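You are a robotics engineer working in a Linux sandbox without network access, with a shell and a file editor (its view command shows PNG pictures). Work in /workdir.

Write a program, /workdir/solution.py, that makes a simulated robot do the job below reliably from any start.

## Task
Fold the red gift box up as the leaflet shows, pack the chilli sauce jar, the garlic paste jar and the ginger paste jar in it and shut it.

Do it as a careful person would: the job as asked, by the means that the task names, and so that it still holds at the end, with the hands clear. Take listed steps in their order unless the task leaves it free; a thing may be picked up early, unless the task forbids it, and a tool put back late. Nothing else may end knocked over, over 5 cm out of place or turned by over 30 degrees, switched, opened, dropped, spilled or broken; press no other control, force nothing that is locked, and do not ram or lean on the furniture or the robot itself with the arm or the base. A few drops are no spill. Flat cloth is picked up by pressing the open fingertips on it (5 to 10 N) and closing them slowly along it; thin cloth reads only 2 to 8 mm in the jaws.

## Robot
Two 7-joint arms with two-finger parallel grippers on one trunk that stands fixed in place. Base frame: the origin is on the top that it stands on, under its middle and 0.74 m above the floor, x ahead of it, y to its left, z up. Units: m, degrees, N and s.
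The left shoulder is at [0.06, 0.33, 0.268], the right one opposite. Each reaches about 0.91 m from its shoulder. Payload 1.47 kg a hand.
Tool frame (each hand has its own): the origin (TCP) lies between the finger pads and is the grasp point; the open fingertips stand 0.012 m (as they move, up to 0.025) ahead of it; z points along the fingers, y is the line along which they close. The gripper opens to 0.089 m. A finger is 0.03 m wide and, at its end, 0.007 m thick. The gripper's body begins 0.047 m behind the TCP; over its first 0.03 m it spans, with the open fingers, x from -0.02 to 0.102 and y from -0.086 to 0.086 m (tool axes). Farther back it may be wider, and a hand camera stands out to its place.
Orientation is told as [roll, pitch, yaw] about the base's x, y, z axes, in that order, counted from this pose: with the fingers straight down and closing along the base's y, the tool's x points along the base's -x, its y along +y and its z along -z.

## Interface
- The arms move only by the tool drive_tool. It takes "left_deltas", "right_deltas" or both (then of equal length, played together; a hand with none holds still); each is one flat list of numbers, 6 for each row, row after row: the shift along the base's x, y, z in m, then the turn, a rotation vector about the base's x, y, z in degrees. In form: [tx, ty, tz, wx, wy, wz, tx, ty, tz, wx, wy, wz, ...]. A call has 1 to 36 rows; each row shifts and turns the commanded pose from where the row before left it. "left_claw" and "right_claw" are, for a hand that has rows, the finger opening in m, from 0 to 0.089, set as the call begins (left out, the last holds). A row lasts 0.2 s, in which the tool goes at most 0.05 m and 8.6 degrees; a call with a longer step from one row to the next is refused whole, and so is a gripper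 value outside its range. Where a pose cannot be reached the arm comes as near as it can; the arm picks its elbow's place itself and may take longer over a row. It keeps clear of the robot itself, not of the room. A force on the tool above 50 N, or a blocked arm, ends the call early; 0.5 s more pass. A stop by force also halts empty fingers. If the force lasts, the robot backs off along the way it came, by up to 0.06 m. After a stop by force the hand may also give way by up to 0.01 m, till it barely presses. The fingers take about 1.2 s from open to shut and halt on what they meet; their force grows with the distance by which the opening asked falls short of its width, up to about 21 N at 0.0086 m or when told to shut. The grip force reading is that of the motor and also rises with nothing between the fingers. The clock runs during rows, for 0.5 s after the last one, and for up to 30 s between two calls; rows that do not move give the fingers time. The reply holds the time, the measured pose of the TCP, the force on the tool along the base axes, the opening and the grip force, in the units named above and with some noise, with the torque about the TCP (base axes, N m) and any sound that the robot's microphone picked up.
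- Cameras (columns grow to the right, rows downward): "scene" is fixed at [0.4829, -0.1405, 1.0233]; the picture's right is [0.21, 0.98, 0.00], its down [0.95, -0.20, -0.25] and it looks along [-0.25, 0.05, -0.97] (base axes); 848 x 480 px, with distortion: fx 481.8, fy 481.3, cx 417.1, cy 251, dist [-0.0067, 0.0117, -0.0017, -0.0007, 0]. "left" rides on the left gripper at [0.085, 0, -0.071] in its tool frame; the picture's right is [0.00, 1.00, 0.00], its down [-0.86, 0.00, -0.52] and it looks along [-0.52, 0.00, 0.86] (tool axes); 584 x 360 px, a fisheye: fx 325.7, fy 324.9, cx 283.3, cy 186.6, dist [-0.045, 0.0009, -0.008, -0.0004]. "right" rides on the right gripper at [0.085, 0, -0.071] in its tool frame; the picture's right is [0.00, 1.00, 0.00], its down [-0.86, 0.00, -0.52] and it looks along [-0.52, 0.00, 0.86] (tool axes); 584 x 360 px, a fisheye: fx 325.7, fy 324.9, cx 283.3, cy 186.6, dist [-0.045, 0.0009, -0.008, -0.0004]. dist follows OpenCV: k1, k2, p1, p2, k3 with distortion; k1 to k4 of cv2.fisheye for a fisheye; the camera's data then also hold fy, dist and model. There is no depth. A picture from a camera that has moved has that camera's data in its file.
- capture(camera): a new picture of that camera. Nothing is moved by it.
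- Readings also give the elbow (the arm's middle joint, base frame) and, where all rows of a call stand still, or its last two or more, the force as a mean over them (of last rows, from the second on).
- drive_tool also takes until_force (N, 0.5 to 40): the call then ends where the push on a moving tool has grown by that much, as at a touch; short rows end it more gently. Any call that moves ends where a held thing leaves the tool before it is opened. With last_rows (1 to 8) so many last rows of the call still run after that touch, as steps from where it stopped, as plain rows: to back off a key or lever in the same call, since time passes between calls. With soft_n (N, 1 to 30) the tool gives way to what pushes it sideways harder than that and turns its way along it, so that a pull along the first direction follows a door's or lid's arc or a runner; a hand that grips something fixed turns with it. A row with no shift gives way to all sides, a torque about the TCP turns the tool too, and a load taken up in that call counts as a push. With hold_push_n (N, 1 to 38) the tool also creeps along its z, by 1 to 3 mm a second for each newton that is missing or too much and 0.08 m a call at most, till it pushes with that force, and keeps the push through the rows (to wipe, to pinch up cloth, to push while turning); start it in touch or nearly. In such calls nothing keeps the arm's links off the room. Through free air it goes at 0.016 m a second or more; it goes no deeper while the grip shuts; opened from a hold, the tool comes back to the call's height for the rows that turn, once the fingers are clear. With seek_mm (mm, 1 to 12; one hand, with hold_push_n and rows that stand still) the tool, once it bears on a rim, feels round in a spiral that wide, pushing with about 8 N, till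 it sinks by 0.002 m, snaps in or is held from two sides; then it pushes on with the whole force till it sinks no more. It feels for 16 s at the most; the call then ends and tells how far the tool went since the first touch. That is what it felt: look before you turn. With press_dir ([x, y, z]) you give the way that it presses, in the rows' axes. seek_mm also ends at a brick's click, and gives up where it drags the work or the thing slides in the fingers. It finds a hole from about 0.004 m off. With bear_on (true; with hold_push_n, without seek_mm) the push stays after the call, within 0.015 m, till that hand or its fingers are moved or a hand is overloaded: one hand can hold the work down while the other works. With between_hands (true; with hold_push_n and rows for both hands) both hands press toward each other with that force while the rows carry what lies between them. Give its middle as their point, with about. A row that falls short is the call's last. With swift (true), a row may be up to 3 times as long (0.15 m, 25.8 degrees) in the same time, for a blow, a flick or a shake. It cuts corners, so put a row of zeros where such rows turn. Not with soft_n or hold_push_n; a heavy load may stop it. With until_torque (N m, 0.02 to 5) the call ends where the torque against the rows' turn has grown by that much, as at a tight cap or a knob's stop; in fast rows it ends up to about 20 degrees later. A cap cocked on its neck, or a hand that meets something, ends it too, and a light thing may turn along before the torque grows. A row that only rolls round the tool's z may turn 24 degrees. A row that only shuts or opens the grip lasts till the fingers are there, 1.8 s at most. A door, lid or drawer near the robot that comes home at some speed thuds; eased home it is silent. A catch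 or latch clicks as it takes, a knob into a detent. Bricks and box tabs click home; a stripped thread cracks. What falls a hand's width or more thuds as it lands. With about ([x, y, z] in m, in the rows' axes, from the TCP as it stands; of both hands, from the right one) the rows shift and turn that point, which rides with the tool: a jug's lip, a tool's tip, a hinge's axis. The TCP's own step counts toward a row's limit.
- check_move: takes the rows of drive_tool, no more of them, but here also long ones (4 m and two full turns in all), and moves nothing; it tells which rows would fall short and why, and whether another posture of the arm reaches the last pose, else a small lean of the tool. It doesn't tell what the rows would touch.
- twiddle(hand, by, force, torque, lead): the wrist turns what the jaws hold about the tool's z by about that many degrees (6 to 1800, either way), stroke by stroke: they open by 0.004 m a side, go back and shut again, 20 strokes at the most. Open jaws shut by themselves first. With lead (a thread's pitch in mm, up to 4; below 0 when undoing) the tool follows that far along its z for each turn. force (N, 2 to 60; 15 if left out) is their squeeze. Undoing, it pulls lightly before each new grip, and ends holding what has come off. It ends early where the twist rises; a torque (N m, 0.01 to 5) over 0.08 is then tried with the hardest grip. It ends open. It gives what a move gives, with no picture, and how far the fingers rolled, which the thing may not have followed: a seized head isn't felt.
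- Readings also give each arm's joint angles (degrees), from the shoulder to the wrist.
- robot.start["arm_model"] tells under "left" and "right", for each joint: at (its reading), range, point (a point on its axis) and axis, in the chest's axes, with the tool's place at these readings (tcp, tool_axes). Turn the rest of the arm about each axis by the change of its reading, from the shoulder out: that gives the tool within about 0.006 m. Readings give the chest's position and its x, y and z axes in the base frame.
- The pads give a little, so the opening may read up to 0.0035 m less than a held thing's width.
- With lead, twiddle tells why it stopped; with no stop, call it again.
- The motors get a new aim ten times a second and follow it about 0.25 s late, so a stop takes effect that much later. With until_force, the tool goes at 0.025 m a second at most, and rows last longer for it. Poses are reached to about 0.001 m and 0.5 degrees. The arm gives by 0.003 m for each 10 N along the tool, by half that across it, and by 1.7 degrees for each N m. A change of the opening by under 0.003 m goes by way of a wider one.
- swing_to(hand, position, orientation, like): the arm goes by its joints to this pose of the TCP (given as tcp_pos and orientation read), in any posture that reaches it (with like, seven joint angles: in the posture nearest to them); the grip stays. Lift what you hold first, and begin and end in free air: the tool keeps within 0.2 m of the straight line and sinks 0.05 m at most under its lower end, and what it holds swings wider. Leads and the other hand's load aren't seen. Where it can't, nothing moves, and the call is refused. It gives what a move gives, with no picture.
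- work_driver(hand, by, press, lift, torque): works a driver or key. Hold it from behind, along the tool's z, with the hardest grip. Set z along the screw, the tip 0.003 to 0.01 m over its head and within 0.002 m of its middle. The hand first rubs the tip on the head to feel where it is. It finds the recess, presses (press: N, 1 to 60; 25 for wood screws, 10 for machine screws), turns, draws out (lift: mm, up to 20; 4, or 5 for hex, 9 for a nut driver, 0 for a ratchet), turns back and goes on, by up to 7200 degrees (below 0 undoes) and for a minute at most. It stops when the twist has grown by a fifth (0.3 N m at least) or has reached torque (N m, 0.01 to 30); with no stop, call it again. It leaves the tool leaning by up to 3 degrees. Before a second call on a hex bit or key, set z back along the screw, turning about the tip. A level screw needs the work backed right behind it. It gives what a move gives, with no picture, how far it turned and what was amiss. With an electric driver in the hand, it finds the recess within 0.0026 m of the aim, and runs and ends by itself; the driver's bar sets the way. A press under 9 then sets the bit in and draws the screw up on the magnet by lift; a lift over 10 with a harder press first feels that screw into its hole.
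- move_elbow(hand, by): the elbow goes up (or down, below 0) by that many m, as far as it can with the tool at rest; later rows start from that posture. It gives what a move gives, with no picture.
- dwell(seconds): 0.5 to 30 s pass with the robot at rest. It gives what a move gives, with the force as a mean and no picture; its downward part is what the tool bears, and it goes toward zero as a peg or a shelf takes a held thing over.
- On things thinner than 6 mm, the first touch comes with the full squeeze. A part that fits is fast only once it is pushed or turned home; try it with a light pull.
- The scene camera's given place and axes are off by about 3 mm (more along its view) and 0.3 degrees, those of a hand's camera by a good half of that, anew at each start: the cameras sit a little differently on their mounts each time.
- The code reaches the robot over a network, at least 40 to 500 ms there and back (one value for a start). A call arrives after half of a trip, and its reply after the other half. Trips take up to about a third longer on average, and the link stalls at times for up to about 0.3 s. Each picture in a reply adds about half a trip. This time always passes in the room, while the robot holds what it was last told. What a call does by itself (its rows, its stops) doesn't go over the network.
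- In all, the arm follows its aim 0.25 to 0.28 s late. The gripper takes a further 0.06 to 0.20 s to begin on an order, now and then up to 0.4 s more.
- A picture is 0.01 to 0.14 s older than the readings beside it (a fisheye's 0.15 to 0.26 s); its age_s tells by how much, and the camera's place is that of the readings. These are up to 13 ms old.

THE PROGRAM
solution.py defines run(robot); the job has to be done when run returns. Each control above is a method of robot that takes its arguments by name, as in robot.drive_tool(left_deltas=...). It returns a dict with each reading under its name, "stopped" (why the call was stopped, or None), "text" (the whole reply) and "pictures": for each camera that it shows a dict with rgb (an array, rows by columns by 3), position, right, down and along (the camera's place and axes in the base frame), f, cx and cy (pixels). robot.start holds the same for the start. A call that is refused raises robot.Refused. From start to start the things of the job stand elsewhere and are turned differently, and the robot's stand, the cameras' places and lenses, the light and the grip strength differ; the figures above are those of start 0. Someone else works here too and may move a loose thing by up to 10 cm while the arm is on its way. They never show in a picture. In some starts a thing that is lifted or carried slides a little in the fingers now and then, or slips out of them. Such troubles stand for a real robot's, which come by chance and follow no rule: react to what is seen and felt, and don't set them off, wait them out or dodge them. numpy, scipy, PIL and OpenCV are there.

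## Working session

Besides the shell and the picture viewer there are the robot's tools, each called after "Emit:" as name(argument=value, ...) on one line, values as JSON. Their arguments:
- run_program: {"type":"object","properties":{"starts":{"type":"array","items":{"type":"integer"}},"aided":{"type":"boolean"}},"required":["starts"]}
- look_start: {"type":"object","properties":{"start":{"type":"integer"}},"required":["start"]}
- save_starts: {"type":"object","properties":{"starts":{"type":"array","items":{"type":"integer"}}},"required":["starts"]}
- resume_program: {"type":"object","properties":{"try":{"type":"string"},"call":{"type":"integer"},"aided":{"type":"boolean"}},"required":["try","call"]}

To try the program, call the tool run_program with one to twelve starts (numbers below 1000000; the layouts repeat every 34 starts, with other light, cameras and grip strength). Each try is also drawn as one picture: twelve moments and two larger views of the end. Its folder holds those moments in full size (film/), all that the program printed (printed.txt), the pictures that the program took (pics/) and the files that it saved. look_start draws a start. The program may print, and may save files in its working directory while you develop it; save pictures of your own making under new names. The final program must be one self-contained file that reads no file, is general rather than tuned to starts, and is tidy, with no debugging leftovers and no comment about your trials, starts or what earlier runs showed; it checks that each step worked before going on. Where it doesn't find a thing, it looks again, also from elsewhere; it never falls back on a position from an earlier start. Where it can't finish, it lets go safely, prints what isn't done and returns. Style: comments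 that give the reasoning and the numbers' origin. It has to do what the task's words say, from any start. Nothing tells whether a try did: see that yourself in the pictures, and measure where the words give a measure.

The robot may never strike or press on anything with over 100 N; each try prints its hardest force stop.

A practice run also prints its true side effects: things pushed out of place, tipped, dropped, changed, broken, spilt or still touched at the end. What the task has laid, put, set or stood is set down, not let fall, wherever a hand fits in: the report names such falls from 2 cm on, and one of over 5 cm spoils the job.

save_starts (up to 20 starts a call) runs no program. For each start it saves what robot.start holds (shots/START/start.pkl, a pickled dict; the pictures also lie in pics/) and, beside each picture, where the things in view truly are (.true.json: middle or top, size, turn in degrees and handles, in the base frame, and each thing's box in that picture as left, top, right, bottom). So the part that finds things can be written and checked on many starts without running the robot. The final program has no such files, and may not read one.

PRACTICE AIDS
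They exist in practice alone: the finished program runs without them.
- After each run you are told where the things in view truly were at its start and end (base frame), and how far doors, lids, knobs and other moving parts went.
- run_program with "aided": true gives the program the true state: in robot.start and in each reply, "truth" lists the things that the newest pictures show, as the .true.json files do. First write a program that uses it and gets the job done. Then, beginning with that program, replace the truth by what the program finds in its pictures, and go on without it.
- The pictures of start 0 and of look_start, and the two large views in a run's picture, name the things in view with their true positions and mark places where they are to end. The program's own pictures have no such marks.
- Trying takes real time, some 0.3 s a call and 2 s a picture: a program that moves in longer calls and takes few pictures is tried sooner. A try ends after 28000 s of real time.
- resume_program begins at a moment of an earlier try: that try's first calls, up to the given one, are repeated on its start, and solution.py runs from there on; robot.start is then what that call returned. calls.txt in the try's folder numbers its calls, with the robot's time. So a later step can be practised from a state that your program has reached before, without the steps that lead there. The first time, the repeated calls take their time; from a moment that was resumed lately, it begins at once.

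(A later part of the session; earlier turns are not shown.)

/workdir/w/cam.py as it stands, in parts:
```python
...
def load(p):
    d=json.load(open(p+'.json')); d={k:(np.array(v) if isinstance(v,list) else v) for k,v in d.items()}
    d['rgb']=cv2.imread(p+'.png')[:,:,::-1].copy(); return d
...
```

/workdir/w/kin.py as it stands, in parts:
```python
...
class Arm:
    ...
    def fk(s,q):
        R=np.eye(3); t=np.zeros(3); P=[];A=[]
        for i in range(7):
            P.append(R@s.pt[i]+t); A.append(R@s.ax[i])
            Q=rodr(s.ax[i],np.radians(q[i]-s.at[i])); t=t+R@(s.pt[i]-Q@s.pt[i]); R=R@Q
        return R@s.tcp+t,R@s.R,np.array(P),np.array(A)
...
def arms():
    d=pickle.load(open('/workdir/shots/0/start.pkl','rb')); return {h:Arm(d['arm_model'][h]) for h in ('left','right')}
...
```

```bash
cd /workdir; echo ------; cat w/lib.py; echo ------; cat w/steps.py; echo ------; cat w/e9.py; cat mk.sh
```

```text
------
import numpy as np, cv2, json, pickle
from scipy.spatial.transform import Rotation as Rot
np.set_printoptions(precision=4,suppress=True,linewidth=200)
R0=np.diag([-1.,1,-1]); TIP=0.0243
def rpy(r,p,y): return Rot.from_euler('xyz',[r,p,y],degrees=True).as_matrix()@R0
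def to_rpy(R): return Rot.from_matrix(R@R0).as_euler('xyz',degrees=True)
def rv(v): return Rot.from_rotvec(np.asarray(v,float),degrees=True).as_matrix()
def unit(v): v=np.asarray(v,float); return v/np.linalg.norm(v)
def aim(z,x):
    z=unit(z); x=np.asarray(x,float); x=unit(x-z*(x@z)); return np.column_stack([x,np.cross(z,x),z])
sin=lambda a:np.sin(np.radians(a)); cos=lambda a:np.cos(np.radians(a)); tan=lambda a:np.tan(np.radians(a))
OTHER={'left':'right','right':'left'}
class Bot:
    def __init__(s,robot):
        s.r=robot; s.last=robot.start; s.truth={}; s.fresh={}; s.note(robot.start); s.sync(); s.m=1
    def sync(s): s.cmd={h:s.pose(h) for h in OTHER}
    def pose(s,h): return np.array(s.last[h+'_tcp_pos'],float), rpy(*s.last[h+'_orientation'])
    def note(s,o):
        if 'left_tcp_pos' in o: s.last=o
        t=o.get('truth')
        if t and o.get('pictures'):
            s.fresh={x['name'].replace('red gift box ',''):x for x in t}; s.truth.update(s.fresh)
    def cap(s,c):
        o=s.r.capture(camera=c); s.note(o); return o['pictures'][c]
    def go(s,moves,v=0.03,w=7.0,claw={},hold=0,**kw):
        """moves: hand -> (p,R) or list of them"""
        W={h:(x if isinstance(x,list) else [x]) for h,x in moves.items()}
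        n=max(len(x) for x in W.values())
        cur={h:s.cmd[h] for h in W}; rows={h:[] for h in W}
        for i in range(n):
            k=1; seg={}
            for h in W:
                p,R=W[h][min(i,len(W[h])-1)]
                d=p-cur[h][0]; r=Rot.from_matrix(R@cur[h][1].T).as_rotvec(degrees=True)
                seg[h]=(d,r); k=max(k,int(np.ceil(np.linalg.norm(d)/v-1e-6)),int(np.ceil(np.linalg.norm(r)/w-1e-6)))
                cur[h]=(np.array(p,float),R)
            for h in W: rows[h]+=[np.r_[seg[h][0]/k,seg[h][1]/k]]*k
        for h in W: rows[h]+=[np.zeros(6)]*hold
        N=len(next(iter(rows.values())))
        for a in range(0,N,36):
            args={h+'_deltas':[float(x) for x in np.ravel(rows[h][a:a+36])] for h in W}
            args.update({h+'_claw':float(c) for h,c in claw.items()})
            o=s.r.drive_tool(**args,**kw); s.note(o)
            if o['stopped']:
                print('STOP',o['stopped']); s.sync(); return o
        for h in W:
            s.cmd[h]=cur[h]
            e=np.linalg.norm(s.pose(h)[0]-cur[h][0])
            if e>0.004+0.0007*np.linalg.norm(s.F(h)): print('SHORT',h,np.round(s.pose(h)[0]-cur[h][0],4),s.last[h+'_joint angles'],o['text'].split('chest axes')[-1][60:400])
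        return o
    def mv(s,h,*P,claw=None,**kw): return s.go({h:list(P) or [s.cmd[h]]},claw={} if claw is None else {h:claw},**kw)
    def rel(s,h,u,v,z): p,R=s.cmd[h]; return (p+s.D(u,v,z)/1000,R)
    def back(s,h,d): p,R=s.cmd[h]; return (p-R[:,2]*d/1000,R)
    def swing(s,h,p,R,like):
        o=s.r.swing_to(hand=h,position=[float(x) for x in p],orientation=[float(x) for x in to_rpy(R)],like=like); s.note(o); s.cmd[h]=(np.array(p,float),R); return o
    def F(s,h): return np.linalg.inv(s.B)@np.array(s.last.get(h+'_mean force',s.last[h+'_wrist_force']))
    def box(s):
        """box frame from truth (least squares over what is fixed to the floor)"""
        t=s.fresh if 'red gift box' in s.fresh else s.truth
        loc={'left outer wall':(-.0983,0),'right outer wall':(.0983,0),'front wall':(0,-.0565),'back wall':(0,.0565)}
        A=[(0,0)]; W=[t['red gift box']['centre'][:2]]
        for k in loc:
            if k in t: A.append(loc[k]); W.append(t[k]['pivot'][:2])
        A=np.array(A,float)@[1,1j]; W=np.array(W)@[1,1j]
        a0=np.radians(t['red gift box']['yaw'])
        z=((W-W.mean())*np.conj(A-A.mean())).sum()+0.008*np.exp(1j*a0); a=np.angle(z)
        c=(W-A*np.exp(1j*a)).mean()
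        s.setbox([c.real,c.imag,0],np.degrees(a)); return s.c,np.degrees(a)
    def setbox(s,c,yaw): s.c=np.array(c,float); s.yaw=yaw; s.B=rv([0,0,yaw])@np.diag([s.m,1,1])
    def mirror(s,m):
        s.m=m; s.setbox(s.c,s.yaw); return ('right','left') if m>0 else ('left','right')
    def P(s,u,v,z): return s.c+s.B@np.array([u,v,z])/1000
    def D(s,u,v,z): return s.B@np.array([u,v,z],float)
    def R(s,lu,lv,cam):
        """fingers down, top of the hand leaning lu, lv degrees; camera towards angle cam (0=+u, 90=+v)"""
        return aim(-s.D(tan(lu),tan(lv),1),s.D(cos(cam),sin(cam),0))
    def at(s,q,R,off=(0,0,TIP*1000)): return (s.P(*q)-R@np.array(off)/1000,R)
    def loc(s,h,off=(0,0,TIP*1000)):
        p,R=s.pose(h); return np.round(s.B.T@(p+R@np.array(off)/1000-s.c)*1000,1)
    def angles(s):
        return ' '.join(f"{''.join(w[0] for w in k.split()).upper() if k!='lid' else 'LID'}={x['now']:.0f}" for k,x in sorted(s.fresh.items()) if 'now' in x and abs(x['now'])>0.5)
    def log(s,tag,*cams):
        F={h:np.round(s.F(h),1) for h in OTHER}; fr={}
        for c in cams: s.cap(c); fr.update(s.fresh)
        if cams: s.fresh=fr
        t=s.truth['red gift box']
        print(tag,'| L',s.loc('left'),F['left'],'R',s.loc('right'),F['right'],'|',*((t['centre'],t['yaw'],t['tilt'],s.angles()) if cams else ()))
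    def press(s,h,Ft,n=7,tol=2.5):
        for i in range(n):
            e=np.array(Ft)-s.F(h)
            if np.linalg.norm(e)<tol: break
            s.mv(h,s.rel(h,*(-e*[0.14,0.14,0.4])),hold=2)
    def pin(s,h,u,v,R,Ft,z=3):
        s.mv(h,s.at((u,v,z+9),R),claw=0); s.mv(h,s.at((u,v,z-2),R),v=0.005,hold=2); s.press(h,Ft)
    def unpin(s,h,up=60):
        p,R=s.pose(h); R=s.cmd[h][1]; s.mv(h,(p+[0,0,0.004],R),(p-R[:,2]*up/1000,R))
------
EDGE=(-14.5,0,TIP*1000)
def lift_edge(b,h,hinge,out,L,R,N,upto,off=EDGE):
    """hinge: (u,v) in line with the finger; out: unit (u,v) from hinge to free edge"""
    out=np.array([*out,0.]); H=np.array([*hinge,0.]); up=np.array([0,0,1.])
    def at(t,pre,z): return b.at(H+(L-pre)*(out*cos(t)+up*sin(t))+up*z,R,off)
    b.mv(h,at(0,-5,25),claw=0); b.mv(h,at(0,-5,2),v=0.01,hold=1)
    z=0.2; pre=-2
    for i in range(14):
        b.mv(h,at(0,pre,z),hold=2); f=b.F(h)@out
        if f>N-1: break
        d=min(2.5,(N-f)*0.6); pre+=d; z-=b.loc(h,off)[2]-0.2+(0.25*d if f>1.5 else 0)
    print('edge',i,round(pre,1),round(z,1),b.loc(h,off),np.round(b.F(h),1))
    t0=0
    for t in np.linspace(0,upto,4)[1:]:
        b.mv(h,*[at(x,pre,z) for x in np.linspace(t0,t,5)[1:]],hold=2); t0=t
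        n=b.F(h)@(out*cos(t)+up*sin(t)); pre+=(N-n)*0.3; print(' lift',t,round(n,1))
def home(b):
    b.swing('left',[0.34,0.16,0.2],rpy(0,0,130),[30,0,0,110,0,70,-30])
    b.swing('right',[0.34,-0.16,0.2],rpy(0,0,-130),[30,0,0,110,0,70,-30])
def front_wall(b):
    A,B=b.mirror(1 if b.c[1]<0.03 else -1)
    RB=b.R(8,5,180); RA=b.R(0,0,-90)
    b.go({A:b.at((-110,-150,120),RA),B:b.at((10,28,70),RB)},claw={A:0,B:0})
    b.pin(B,10,28,RB,[0,5,30]); b.log('pin')
    lift_edge(b,A,(-35,-56.5),(0,-1),65,RA,12,48)
    b.mv(A,b.at((-35,-75,47),b.R(0,-12,-90),EDGE),b.at((-35,-41,48),b.R(0,-22,-90),EDGE),v=0.008,hold=2); b.log('fw','scene')
    b.mv(A,b.at((-35,-115,60),b.R(0,-12,-90),EDGE),v=0.015); b.unpin(B,90); b.log('fw rel','scene')
PSI=68
def wall_grip(b,phi=0,up=0,u=-45):
    psi=PSI+max(0,phi-40)/4
    return b.at((u,56.5-113*cos(phi)-(25+up)*cos(psi),1.5+113*sin(phi)+(25+up)*sin(psi)),b.R(0,psi-90,0))
def drag(b,A,c,yaw,n=6,**kw):
    c0,y0=b.c,b.yaw; W=[]
    for t in np.linspace(0,1,n+1)[1:]:
        b.setbox(c0+t*(np.array(c)-c0),y0+t*(yaw-y0)); W.append(wall_grip(b,**kw))
    b.mv(A,*W,v=0.012,w=4)
def back_wall(b):
    A,B=b.mirror(b.m); m=b.m
    b.go({A:[b.rel(A,0,-20,50),wall_grip(b,up=60)],B:(np.array([0.25,0.2*m,0.2]),b.cmd[B][1])},claw={A:0.04})
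    b.mv(A,wall_grip(b),v=0.015); b.mv(A,claw=0,hold=5); print('grip',b.last[A+'_width'])
    drag(b,A,[0.35,0.04*m,0],90); b.log('drag')
    RB=b.R(0,17,180)
    b.mv(B,b.at((20,106,60),RB)); b.pin(B,20,106,RB,[0,0,18]); b.log('pin')
    b.mv(A,*[wall_grip(b,p) for p in np.linspace(0,88,16)[1:]],v=0.012,hold=2); b.log('floor','scene')
    b.mv(A,*[wall_grip(b,p) for p in np.linspace(88,46,8)[1:]],v=0.012,hold=2)
    b.unpin(B,40); b.mv(B,(np.array([0.28,0.26*m,0.22]),b.R(0,0,-90)))
    b.mv(A,*[wall_grip(b,p) for p in np.linspace(46,0,7)[1:]],v=0.012)
    drag(b,A,[0.305,0.04*m,0],90,n=2)
    RB=b.R(5,-5,-90)
    b.mv(B,b.at((208,30,60),RB)); b.pin(B,208,30,RB,[0,0,25]); b.log('pin')
    b.mv(A,claw=0.04,hold=3); b.mv(A,wall_grip(b,up=70)); b.log('let go','scene')
def bw(t,u,r,n=0):
    """point of the back wall's plane: r from the hinge, n outside of the outer face"""
    return (u,56.5+r*cos(t)+(n+1.5)*sin(t),1.5+r*sin(t)-(n+1.5)*cos(t))
def fw(t,u,r,n=0):
    q=bw(t,u,r,n); return (q[0],-q[1],q[2])
def overfold_back(b):
    A,B=b.mirror(b.m)
    R=b.R(-4,0,-90); E=(14.5,0,TIP*1000)
    b.mv(A,b.at((-150,-40,200),R),b.at((-135,150,190),R),claw=0)
    def at(t,drop,back=0):
        u,v,z=bw(t,-132,156); return b.at((u,v+back,z-drop),R,E)
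    b.mv(A,at(35,-45,12),at(35,22,12),v=0.015); b.log('behind','scene')
    b.mv(A,*[at(t,np.interp(t,[35,50,90],[22,18,15])) for t in np.linspace(35,90,10)],v=0.015,hold=2); b.log('90','scene')
    b.mv(A,*[b.at(bw(t,np.interp(t,[90,130],[-132,-115]),141),R,E) for t in np.linspace(90,140,9)],v=0.015,hold=2); b.log('140','scene')
    R=b.R(0,0,-45); b.mv(A,b.at(bw(140,-80,125,6),R),v=0.01)
    R=b.R(0,5,0); b.mv(A,b.at(bw(138,-50,90,3),R),b.at(bw(137,-40,54,3),R),v=0.01,hold=2); b.log('down','scene')
    for t in (145,155,165,172,180,188):
        b.mv(A,b.at(bw(t,-40,54,2),R),v=0.004,hold=2); b.log(f'{t}','scene')
        if np.linalg.norm(b.F(A))>27: break
    b.mv(A,b.at(bw(150,-40,54,3),R),b.at(bw(138,-50,90,5),R),b.at(bw(138,-80,125,6),b.R(0,0,-45)),b.at(bw(138,-120,141,3),b.R(-4,0,-90),E),v=0.01)
    R=b.R(-4,0,-90)
    b.mv(A,*[b.at(bw(t,-132,141),R,E) for t in np.linspace(130,70,7)],b.at(bw(70,-185,141),R,E),b.at((-190,-100,170),R),v=0.015); b.log('rel','scene',A)
def front_over(b):
    A,B=b.mirror(b.m)
    R=b.R(0,-10,-90)
    b.mv(A,b.at((-40,-135,120),R),b.at((-40,-135,15),R))
    b.mv(A,b.at((-40,-105,22),R,EDGE),b.at((-40,-75,42),R,EDGE),b.at(fw(100,-40,54),R,EDGE),*[b.at(fw(t,-40,54),R,EDGE) for t in (115,130)],v=0.012,hold=2); b.log('130','scene')
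    for t in (145,155,165,172,180,188):
        b.mv(A,b.at(fw(t,-40,54),R,EDGE),v=0.004,hold=2); b.log(f'{t}','scene')
        if np.linalg.norm(b.F(A))>27: break
    b.mv(A,*[b.at(fw(t,-40,54),R,EDGE) for t in (150,130,110,90,70)],b.at((-40,-120,120),R),v=0.012); b.log('rel','scene',A)
------
def run(robot):
    b=Bot(robot); b.cap('scene'); print(b.box())
    home(b); front_wall(b); b.box(); back_wall(b); overfold_back(b); front_over(b)
#!/bin/bash
cat w/lib.py w/steps.py "$@" > solution.py; python3 -m py_compile solution.py
```

```bash
cd /workdir; ls; ls runs | tail -5; cat runs/027_start7/printed.txt | tail -80; cat w/cam.py w/kin.py w/sheet.py
```

```text
__pycache__
mk.sh
pics
runs
shots
solution.py
start0
w
023_start4
024_start7
025_start7
026_start7
027_start7
(array([0.271, 0.104, 0.   ]), np.float64(108.3317122547148))
STOP stopped in row 3 (right hand): the force on the tool passed its limit at 50 N (the readings are from after the stop); the commanded pose is now the measured one
pin | L [-110.2 -150.6  121.1] [ 0.   0.2 -0.1] R [ 9.5 26.1  4.4] [ 3.5  7.6 29.1] |
edge 4 5.3 -2.8 [ -34.7 -123.4    0.5] [ -3.  -13.8   0.8]
 lift 16.0 12.3
 lift 32.0 11.8
 lift 48.0 13.9
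fw | L [-35.  -56.3  44.4] [-1.3 -1.9  7.2] R [ 9.4 26.3  4.4] [ 2.9  5.9 27.8] | [0.272, 0.106, 0.002] 108.0 0 FW=109
fw rel | L [ -35.  -127.4   57. ] [-0.1 -0.1  0.6] R [21.8 36.  91.3] [ 0.1 -0.3  0.2] | [0.272, 0.105, 0.002] 108.0 0 FW=57
grip 0.0029
drag | L [-44.2 -66.8  27.4] [-1.3  2.4  6.2] R [156.1  97.  174. ] [ 0.2 -0.3  0.1] |
pin | L [-44.  -67.1  27.4] [-0.7  0.9  4.5] R [ 19.7 105.9   3.3] [-1.  -1.2 11.4] |
floor | L [-44.8  45.7 142. ] [-1.9 -2.9  4.5] R [ 19.7 106.6   3.3] [-1.   0.7 12.3] | [0.296, -0.039, 0.058] 90.0 86 BW=86 FW=-5 LID=1
pin | L [-43.1 -67.   27.4] [-0.3 -1.9  5.4] R [207.9  29.5   3.4] [ 3.   1.  23.5] |
let go | L [-42.6 -91.8  89.3] [ 0.4  0.2 -0.2] R [207.8  29.5   3.4] [ 2.4  0.8 22.6] | [0.305, -0.041, 0.002] 90.0 0 BW=34 FW=27
behind | L [-131.   211.9   68.4] [-0.2  1.1  0.5] R [207.8  29.5   3.4] [ 2.6  0.2 24.2] | [0.305, -0.041, 0.002] 90.0 0 BW=34
90 | L [-130.4   73.5  142.2] [-0.7  0.7  0.3] R [207.8  29.5   3.4] [ 2.9  0.9 23.4] | [0.305, -0.041, 0.002] 90.0 0 LID=5 RLW=7
140 | L [-115.4  -36.2   94.1] [0.3 0.9 0.3] R [207.6  29.5   3.4] [ 2.9  0.9 23.5] | [0.305, -0.041, 0.002] 90.0 0 LBE=-1 LID=7 RBE=-1 RLW=6
down | L [-39.2  21.6  41.6] [0.2 0.8 2.2] R [207.6  29.5   3.4] [ 2.7  1.  23.4] | [0.305, -0.041, 0.002] 90.0 0 BW=136 FW=27 LBE=-3 LID=2 RBE=-3 RLW=2
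145 | L [-38.4  16.   38.2] [-0.2  5.   7.2] R [207.5  29.4   3.4] [ 2.5  0.7 23.2] | [0.306, -0.041, 0.002] 90.0 0 BW=141 FW=27 LBE=-9 LID=1 RBE=-9 RLW=2
155 | L [-37.6   9.2  34.1] [-1.6  5.1 11.2] R [207.8  29.2   3.4] [ 3.1  0.1 23.2] | [0.31, -0.041, 0.002] 89.0 0 BW=145 FW=27 LBE=-18 LID=1 RBE=-18 RLW=2
165 | L [-37.2   6.1  29.7] [-7.6  7.8 25.1] R [207.8  29.2   3.4] [ 3.   0.3 22.8] | [0.31, -0.041, 0.002] 89.0 0 BW=150 FW=27 LBE=-30 LID=1 RBE=-30 RLW=2
rel | L [-188.6  -95.8  170.3] [ 0.3 -0.5 -0.3] R [207.6  29.2   3.4] [ 3.8  1.  23.4] | [0.31, -0.041, 0.002] 89.0 0 BW=87 LBE=-14 RLW=2
130 | L [-41.3 -36.7  41.7] [-2.  -2.8  0.2] R [207.1  30.5   3.8] [-1.2  3.7 24.2] | [0.269, -0.041, 0.002] 100.0 0 BW=85 FW=81 LBE=-14 LID=1
145 | L [-39.4 -27.2  32.7] [-1.7 -2.7  0.7] R [207.2  30.6   3.8] [-0.6  3.4 24.6] | [0.26, -0.042, 0.002] 102.0 0 BW=85 FW=80 LBE=-14 LID=1
155 | L [-39.1 -22.8  22.9] [-0.4 -2.8  1. ] R [207.2  30.6   3.8] [-0.9  3.7 24.1] | [0.257, -0.042, 0.002] 103.0 0 BW=85 FW=81 LBE=-14 LID=1
165 | L [-38.4 -18.1  14. ] [ 0.  -2.6  1.1] R [207.2  30.6   3.8] [-0.9  3.4 24.4] | [0.255, -0.043, 0.002] 104.0 0 BW=84 FW=81 LBE=-14 LID=1
172 | L [-39.3 -17.7   9.2] [ 0.6 -2.8  0.8] R [207.2  30.6   3.8] [-1.2  3.5 24.2] | [0.253, -0.043, 0.002] 104.0 0 BW=84 FW=79 LBE=-14 LID=1
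180 | L [-39.3 -18.4   3.8] [-1.8 -3.3  5. ] R [207.1  30.6   3.8] [-1.   3.6 24.4] | [0.253, -0.043, 0.002] 104.0 0 BW=84 FW=77 LBE=-14 RBE=-14
188 | L [-39.1 -18.6   2.4] [-8.1  1.7 20.9] R [207.1  30.6   3.8] [-1.3  3.9 24.5] | [0.253, -0.043, 0.002] 104.0 0 BW=84 FW=78 LBE=-14 RBE=-14
rel | L [ -39.1 -119.   120.1] [0.7 0.3 0.8] R [207.1  30.6   3.8] [-2.3  3.9 24.3] | [0.251, -0.043, 0.002] 105.0 0 BW=84 FW=34 LBE=-14 LID=1
import numpy as np, cv2, json
def load(p):
    d=json.load(open(p+'.json')); d={k:(np.array(v) if isinstance(v,list) else v) for k,v in d.items()}
    d['rgb']=cv2.imread(p+'.png')[:,:,::-1].copy(); return d
def project(pic,P):
    P=np.asarray(P,float)-pic['position']
    x,y,z=P@pic['right'],P@pic['down'],P@pic['along']
    k=pic['dist']
    if pic['model']=='fisheye':
        r=np.hypot(x,y)+1e-12; t=np.arctan2(r,z); t2=t*t
        s=t*(1+t2*(k[0]+t2*(k[1]+t2*(k[2]+t2*k[3]))))/r; a,b=x*s,y*s; ok=t<1.3
    else:
        ok=z>0.02; zz=np.where(ok,z,1); x,y=x/zz,y/zz; r2=x*x+y*y; s=1+r2*(k[0]+r2*(k[1]+r2*k[4]))
        a=x*s+2*k[2]*x*y+k[3]*(r2+2*x*x); b=y*s+k[2]*(r2+2*y*y)+2*k[3]*x*y; ok&=r2<2
    return np.stack([np.where(ok,pic['cx']+pic['f']*a,-1e4),np.where(ok,pic['cy']+pic['fy']*b,-1e4)],-1)
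import numpy as np, pickle
from scipy.spatial.transform import Rotation as Rot
def rodr(a,t):
    K=np.array([[0,-a[2],a[1]],[a[2],0,-a[0]],[-a[1],a[0],0]]); return np.eye(3)+np.sin(t)*K+(1-np.cos(t))*K@K
class Arm:
    def __init__(s,m,chest=(0,0,0.2679)):
        s.at=np.array(m['at']); s.rng=np.array(m['range']); s.pt=np.array(m['point'])+chest
        s.ax=np.array(m['axis']); s.ax/=np.linalg.norm(s.ax,axis=1)[:,None]
        s.tcp=np.array(m['tcp'])+chest; s.R=np.array(m['tool_axes']).T
    def fk(s,q):
        R=np.eye(3); t=np.zeros(3); P=[];A=[]
        for i in range(7):
            P.append(R@s.pt[i]+t); A.append(R@s.ax[i])
            Q=rodr(s.ax[i],np.radians(q[i]-s.at[i])); t=t+R@(s.pt[i]-Q@s.pt[i]); R=R@Q
        return R@s.tcp+t,R@s.R,np.array(P),np.array(A)
    def ik(s,p,R,q0,bias=None,n=80):
        q=np.array(q0,float)
        for it in range(n):
            pp,RR,P,A=s.fk(q)
            e=np.r_[p-pp,0.3*Rot.from_matrix(R@RR.T).as_rotvec()]
            J=np.vstack([np.cross(A,pp-P).T,0.3*A.T])
            Ji=J.T@np.linalg.inv(J@J.T+1e-5*np.eye(6)); d=Ji@e
            if bias is not None and it<n-10: d+=(np.eye(7)-Ji@J)@np.radians(bias(q))*0.3
            d*=min(1,0.3/(np.abs(d).max()+1e-12))
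            q=np.clip(q+np.degrees(d),s.rng[:,0]+2,s.rng[:,1]-2)
            if bias is None and np.linalg.norm(e)<1e-5: break
        return q,np.linalg.norm(e)
def arms():
    d=pickle.load(open('/workdir/shots/0/start.pkl','rb')); return {h:Arm(d['arm_model'][h]) for h in ('left','right')}
if __name__=='__main__':
    import sys; sys.path.insert(0,'/workdir/w'); from lib import *
    np.set_printoptions(precision=3,suppress=True)
    A=arms()
    for h in A:
        print(h,A[h].fk(np.zeros(7)))
        for s in (1,4,7):
            d=pickle.load(open(f'/workdir/shots/{s}/start.pkl','rb')); p,R,P,_=A[h].fk(d[h+'_joint angles']); print(p-d[h+'_tcp_pos'],P[3]-d[h+'_elbow'])
        for yaw in (0,90,180,270):
            q,e=A[h].ik(np.array([0.28,0,0.03]),rpy(0,0,yaw),[50,0,0,110,0,70,0],bias=lambda q:np.array([0,0,-q[2],0,0,0,0]))
            print(yaw,q.round(),e,A[h].fk(q)[2][3])
import sys,cv2,numpy as np,glob
# sheet.py run [prefix ...] -> w/v.png
run=glob.glob(f'/workdir/runs/{sys.argv[1]}*')[0]
fs=sorted(glob.glob(run+'/pics/*.png'))
if len(sys.argv)>2:
    fs=fs[int(sys.argv[2]):] if sys.argv[2].startswith('-') else [f for f in fs if any(f.split('/')[-1].startswith(p) for p in sys.argv[2:])]
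ims=[]
for f in fs:
    im=cv2.resize(cv2.imread(f),(636,370)); cv2.putText(im,f.split('/')[-1][:-4],(4,18),0,0.6,(0,255,0),2); ims.append(im)
n=2 if len(ims)<=4 else 3
if len(ims)==1: n=1
while len(ims)%n: ims.append(ims[0]*0)
cv2.imwrite('/workdir/w/v.png',np.vstack([np.hstack(ims[i:i+n]) for i in range(0,len(ims),n)]))
```

```bash
cd /workdir; ls runs/027_start7 runs/027_start7/pics runs/027_start7/film; cat runs/027_start7/calls.txt | cut -c1-140 | head -150; ls pics w
```

```text
runs/027_start7:
calls.txt
film
film.png
pics
printed.txt
solution.py

runs/027_start7/film:
00_0s.png
01_20s.png
02_39s.png
03_63s.png
04_84s.png
05_104s.png
06_127s.png
07_138s.png
08_151s.png
09_174s.png
10_181s.png
11_191s.png

runs/027_start7/pics:
000_left.json
000_left.png
000_right.json
000_right.png
000_scene.json
000_scene.png
001_scene.json
001_scene.png
031_scene.json
031_scene.png
034_scene.json
034_scene.png
055_scene.json
055_scene.png
078_scene.json
078_scene.png
082_scene.json
082_scene.png
084_scene.json
084_scene.png
086_scene.json
086_scene.png
089_scene.json
089_scene.png
091_scene.json
091_scene.png
093_scene.json
093_scene.png
095_scene.json
095_scene.png
099_scene.json
099_scene.png
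100_left.json
100_left.png
103_scene.json
103_scene.png
105_scene.json
105_scene.png
107_scene.json
107_scene.png
109_scene.json
109_scene.png
111_scene.json
111_scene.png
113_scene.json
113_scene.png
115_scene.json
115_scene.png
117_scene.json
117_scene.png
118_left.json
118_left.png
1 0.2 s capture
2 4.4 s swing_to
3 7.9 s swing_to
4 10.8 s drive_tool
5 12.0 s drive_tool
6 13.9 s drive_tool
7 15.3 s drive_tool
8 16.7 s drive_tool
9 18.2 s drive_tool
10 19.7 s drive_tool
11 21.1 s drive_tool
12 22.6 s drive_tool
13 24.0 s drive_tool
14 25.9 s drive_tool
15 27.6 s drive_tool
16 29.0 s drive_tool
17 30.5 s drive_tool
18 32.0 s drive_tool
19 33.5 s drive_tool
20 34.9 s drive_tool
21 37.0 s drive_tool
22 39.0 s drive_tool
23 41.1 s drive_tool
24 43.7 s drive_tool
25 44.0 s capture
26 46.0 s drive_tool
27 47.7 s drive_tool
28 48.0 s capture
29 53.6 s drive_tool
30 55.3 s drive_tool
31 58.1 s drive_tool
32 62.7 s drive_tool
33 64.9 s drive_tool
34 66.1 s drive_tool
35 68.0 s drive_tool
36 69.4 s drive_tool
37 70.8 s drive_tool
38 72.3 s drive_tool
39 73.8 s drive_tool
40 75.2 s drive_tool
41 76.7 s drive_tool
42 78.1 s drive_tool
43 84.0 s drive_tool
44 84.3 s capture
45 88.5 s drive_tool
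46 90.0 s drive_tool
47 93.6 s drive_tool
48 96.9 s drive_tool
49 98.5 s drive_tool
50 100.5 s drive_tool
51 101.7 s drive_tool
52 103.6 s drive_tool
53 105.1 s drive_tool
54 106.6 s drive_tool
55 108.0 s drive_tool
56 109.4 s drive_tool
57 110.9 s drive_tool
58 112.4 s drive_tool
59 113.8 s drive_tool
60 116.3 s drive_tool
61 117.8 s drive_tool
62 118.2 s capture
63 123.5 s drive_tool
64 126.5 s drive_tool
65 126.9 s capture
66 132.1 s drive_tool
67 132.4 s capture
68 137.2 s drive_tool
69 137.6 s capture
70 140.1 s drive_tool
71 143.6 s drive_tool
72 144.0 s capture
73 146.0 s drive_tool
74 146.3 s capture
75 148.3 s drive_tool
76 148.6 s capture
77 150.6 s drive_tool
78 151.0 s capture
79 156.0 s drive_tool
80 163.4 s drive_tool
81 163.8 s capture
82 164.2 s capture
83 167.3 s drive_tool
84 171.1 s drive_tool
85 171.4 s capture
86 173.7 s drive_tool
87 174.0 s capture
88 175.9 s drive_tool
89 176.3 s capture
90 178.3 s drive_tool
91 178.6 s capture
92 180.4 s drive_tool
93 180.7 s capture
94 182.6 s drive_tool
95 182.9 s capture
96 184.8 s drive_tool
97 185.1 s capture
98 189.7 s drive_tool
99 190.0 s capture
100 190.5 s capture
pics:

w:
cam.py
e1.py
e10.py
e2.py
e3.py
e4.py
e5.py
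e6.py
e7.py
e8.py
e9.py
kin.py
leaf.png
lib.py
pack.py
parts.py
rect.py
rect2.py
rect3.py
rest.png
sheet.py
sheet0.png
sheet12.png
sheet18.png
sheet24.png
sheet30.png
sheet6.png
steps.py
v.png
```

View /workdir/w/leaf.png

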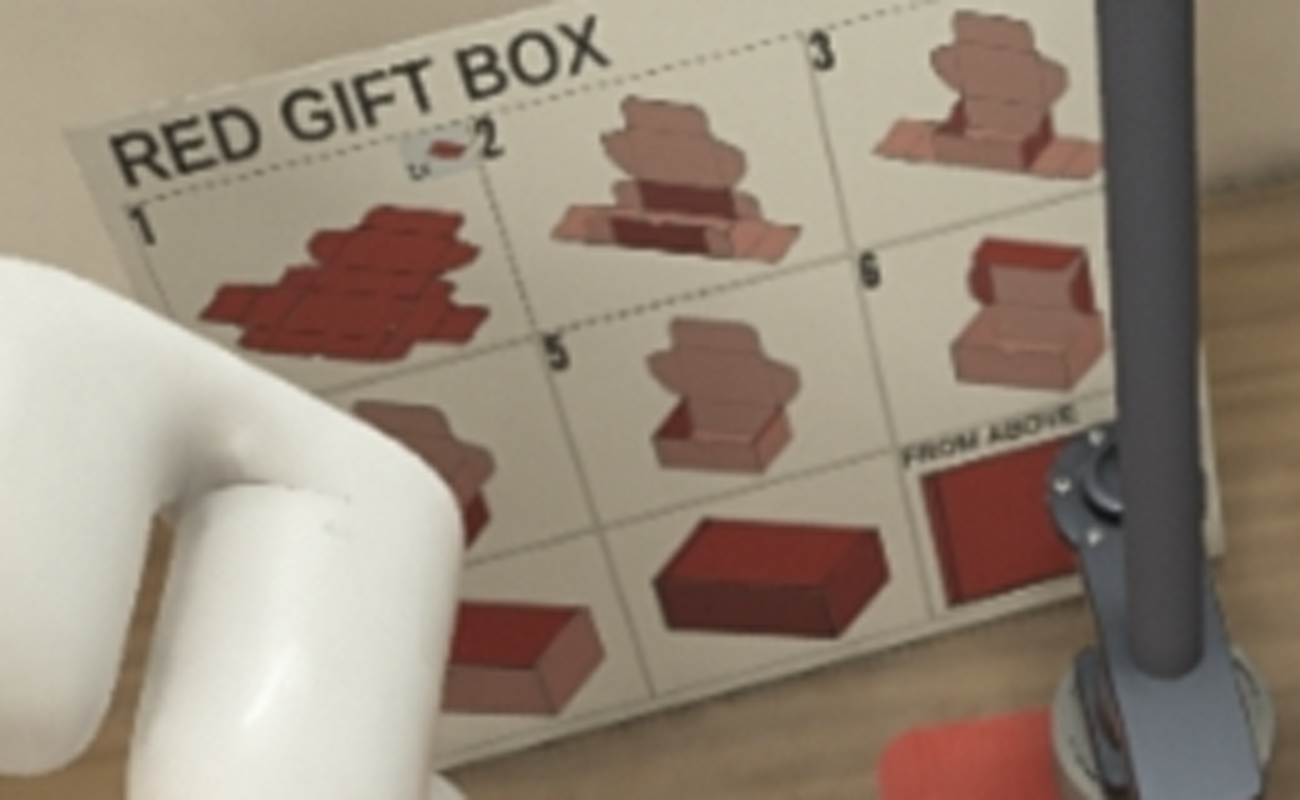

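View /workdir/runs/027_start7/pics/099_scene.png

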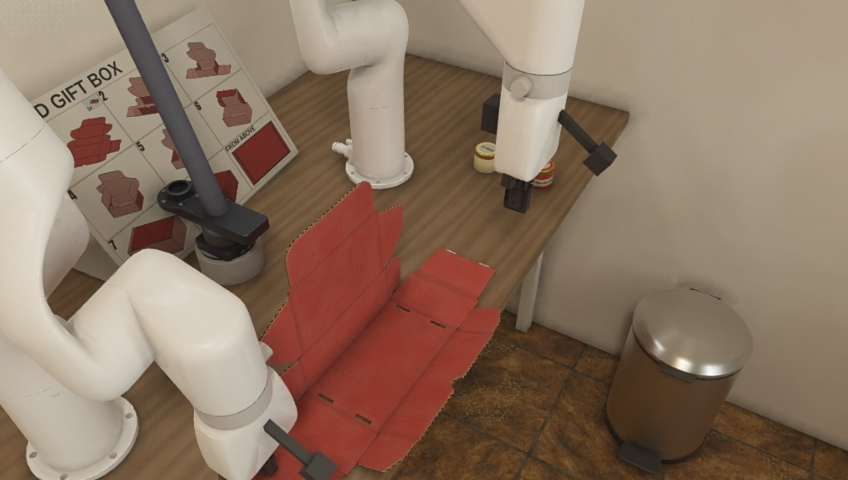

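```bash
cd /workdir
cat > w/geo.py <<'E'
import numpy as np, sys
sys.path.insert(0,'/workdir/w')
from lib import *
from kin import arms
from matplotlib.path import Path
E
python3 -c "import matplotlib" ; python3 - <<'E'
import sys; sys.path.insert(0,'/workdir/w')
from kin import *
A=arms(); print(A['left'].rng); print(A['left'].fk(np.zeros(7))[2].round(3), A['left'].fk(np.zeros(7))[0])
import json
t=json.load(open('/workdir/shots/7/pics/000_scene.true.json'))
for x in (t if isinstance(t,list) else t['things']): print({k:v for k,v in x.items() if k not in('box',)})
E
```

```text
[[-175.  175.]
 [-116.  118.]
 [-175.  175.]
 [  -3.  181.]
 [-175.  175.]
 [ -95.  178.]
 [-175.  175.]]
[[ 0.06   0.33   0.268]
 [ 0.06   0.33   0.268]
 [ 0.06   0.33   0.561]
 [ 0.112  0.33   0.561]
 [ 0.035  0.33   0.903]
 [ 0.035  0.33   0.903]
 [-0.041  0.33   1.   ]] [-0.0411292   0.3300297   1.15028931]
{'name': 'red gift box', 'centre': [0.271, 0.104, 0.002], 'size': [0.196, 0.113, 0.003], 'yaw': 108.0, 'tilt': 0, 'foot_top_z': [0.0, 0.003]}
{'name': 'chilli sauce jar', 'centre': [0.332, 0.442, 0.02], 'size': [0.046, 0.046, 0.04], 'yaw': 41.0, 'tilt': 0, 'foot_top_z': [0.0, 0.04]}
{'name': 'red gift box inside', 'top': [0.267, 0.103, 0.003], 'size': [0.152, 0.086], 'yaw': 108.0}
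{'name': 'garlic paste jar', 'centre': [0.227, 0.437, 0.02], 'size': [0.046, 0.046, 0.04], 'yaw': 171.0, 'tilt': 0, 'foot_top_z': [0.0, 0.04]}
{'name': 'ginger paste jar', 'centre': [0.085, -0.189, 0.02], 'size': [0.046, 0.046, 0.04], 'yaw': -48.0, 'tilt': 0, 'foot_top_z': [0.0, 0.04]}
{'name': 'red gift box left front ear', 'centre': [0.392, 0.018, 0.002], 'handles': [[0.394, -0.002, 0.002]], 'moves': 'turns', 'axis': [-0.95, -0.32, 0.0], 'pivot': [0.386, 0.042, 0.002], 'now': -0.0, 'shut_open': [90.0, 0.0]}
{'name': 'red gift box left wall top', 'centre': [0.323, -0.054, 0.002], 'moves': 'turns', 'axis': [-0.95, -0.32, 0.0], 'pivot': [0.322, -0.051, 0.002], 'now': 0.0, 'shut_open': [90.0, 0.0]}
{'name': 'red gift box left outer wall', 'centre': [0.312, -0.02, 0.002], 'moves': 'turns', 'axis': [-0.95, -0.32, 0.0], 'pivot': [0.302, 0.011, 0.002], 'now': -0.0, 'shut_open': [90.0, 0.0]}
{'name': 'red gift box left inner wall', 'centre': [0.335, -0.088, 0.002], 'handles': [[0.342, -0.111, 0.002]], 'moves': 'turns', 'axis': [-0.95, -0.32, 0.0], 'pivot': [0.325, -0.057, 0.002], 'now': 0.0, 'shut_open': [90.0, 0.0]}
{'name': 'red gift box front wall', 'centre': [0.355, 0.132, 0.002], 'moves': 'turns', 'axis': [0.32, -0.95, 0.0], 'pivot': [0.325, 0.122, 0.002], 'now': 0.0, 'shut_open': [90.0, 0.0]}
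{'name': 'red gift box left back ear', 'centre': [0.226, -0.037, 0.002], 'handles': [[0.235, -0.055, 0.002]], 'moves': 'turns', 'axis': [-0.95, -0.32, 0.0], 'pivot': [0.216, -0.014, 0.002], 'now': 0.0, 'shut_open': [90.0, 0.0]}
{'name': 'red gift box right inner wall', 'centre': [0.207, 0.296, 0.002], 'handles': [[0.2, 0.319, 0.002]], 'moves': 'turns', 'axis': [0.95, 0.32, 0.0], 'pivot': [0.217, 0.266, 0.002], 'now': 0.0, 'shut_open': [90.0, 0.0]}
{'name': 'red gift box right front ear', 'centre': [0.316, 0.246, 0.002], 'handles': [[0.306, 0.263, 0.002]], 'moves': 'turns', 'axis': [0.95, 0.32, 0.0], 'pivot': [0.326, 0.222, 0.002], 'now': -0.0, 'shut_open': [90.0, 0.0]}
{'name': 'red gift box right wall top', 'centre': [0.218, 0.263, 0.002], 'moves': 'turns', 'axis': [0.95, 0.32, 0.0], 'pivot': [0.219, 0.259, 0.002], 'now': 0.0, 'shut_open': [90.0, 0.0]}
{'name': 'red gift box back wall', 'centre': [0.186, 0.076, 0.002], 'moves': 'turns', 'axis': [-0.32, 0.95, 0.0], 'pivot': [0.217, 0.086, 0.002], 'now': -0.0, 'shut_open': [90.0, 0.0]}
{'name': 'red gift box right outer wall', 'centre': [0.23, 0.228, 0.002], 'moves': 'turns', 'axis': [0.95, 0.32, 0.0], 'pivot': [0.24, 0.197, 0.002], 'now': -0.0, 'shut_open': [90.0, 0.0]}Traceback (most recent call last):
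  File "<string>", line 1, in <module>
    import matplotlib
ModuleNotFoundError: No module named 'matplotlib'
```

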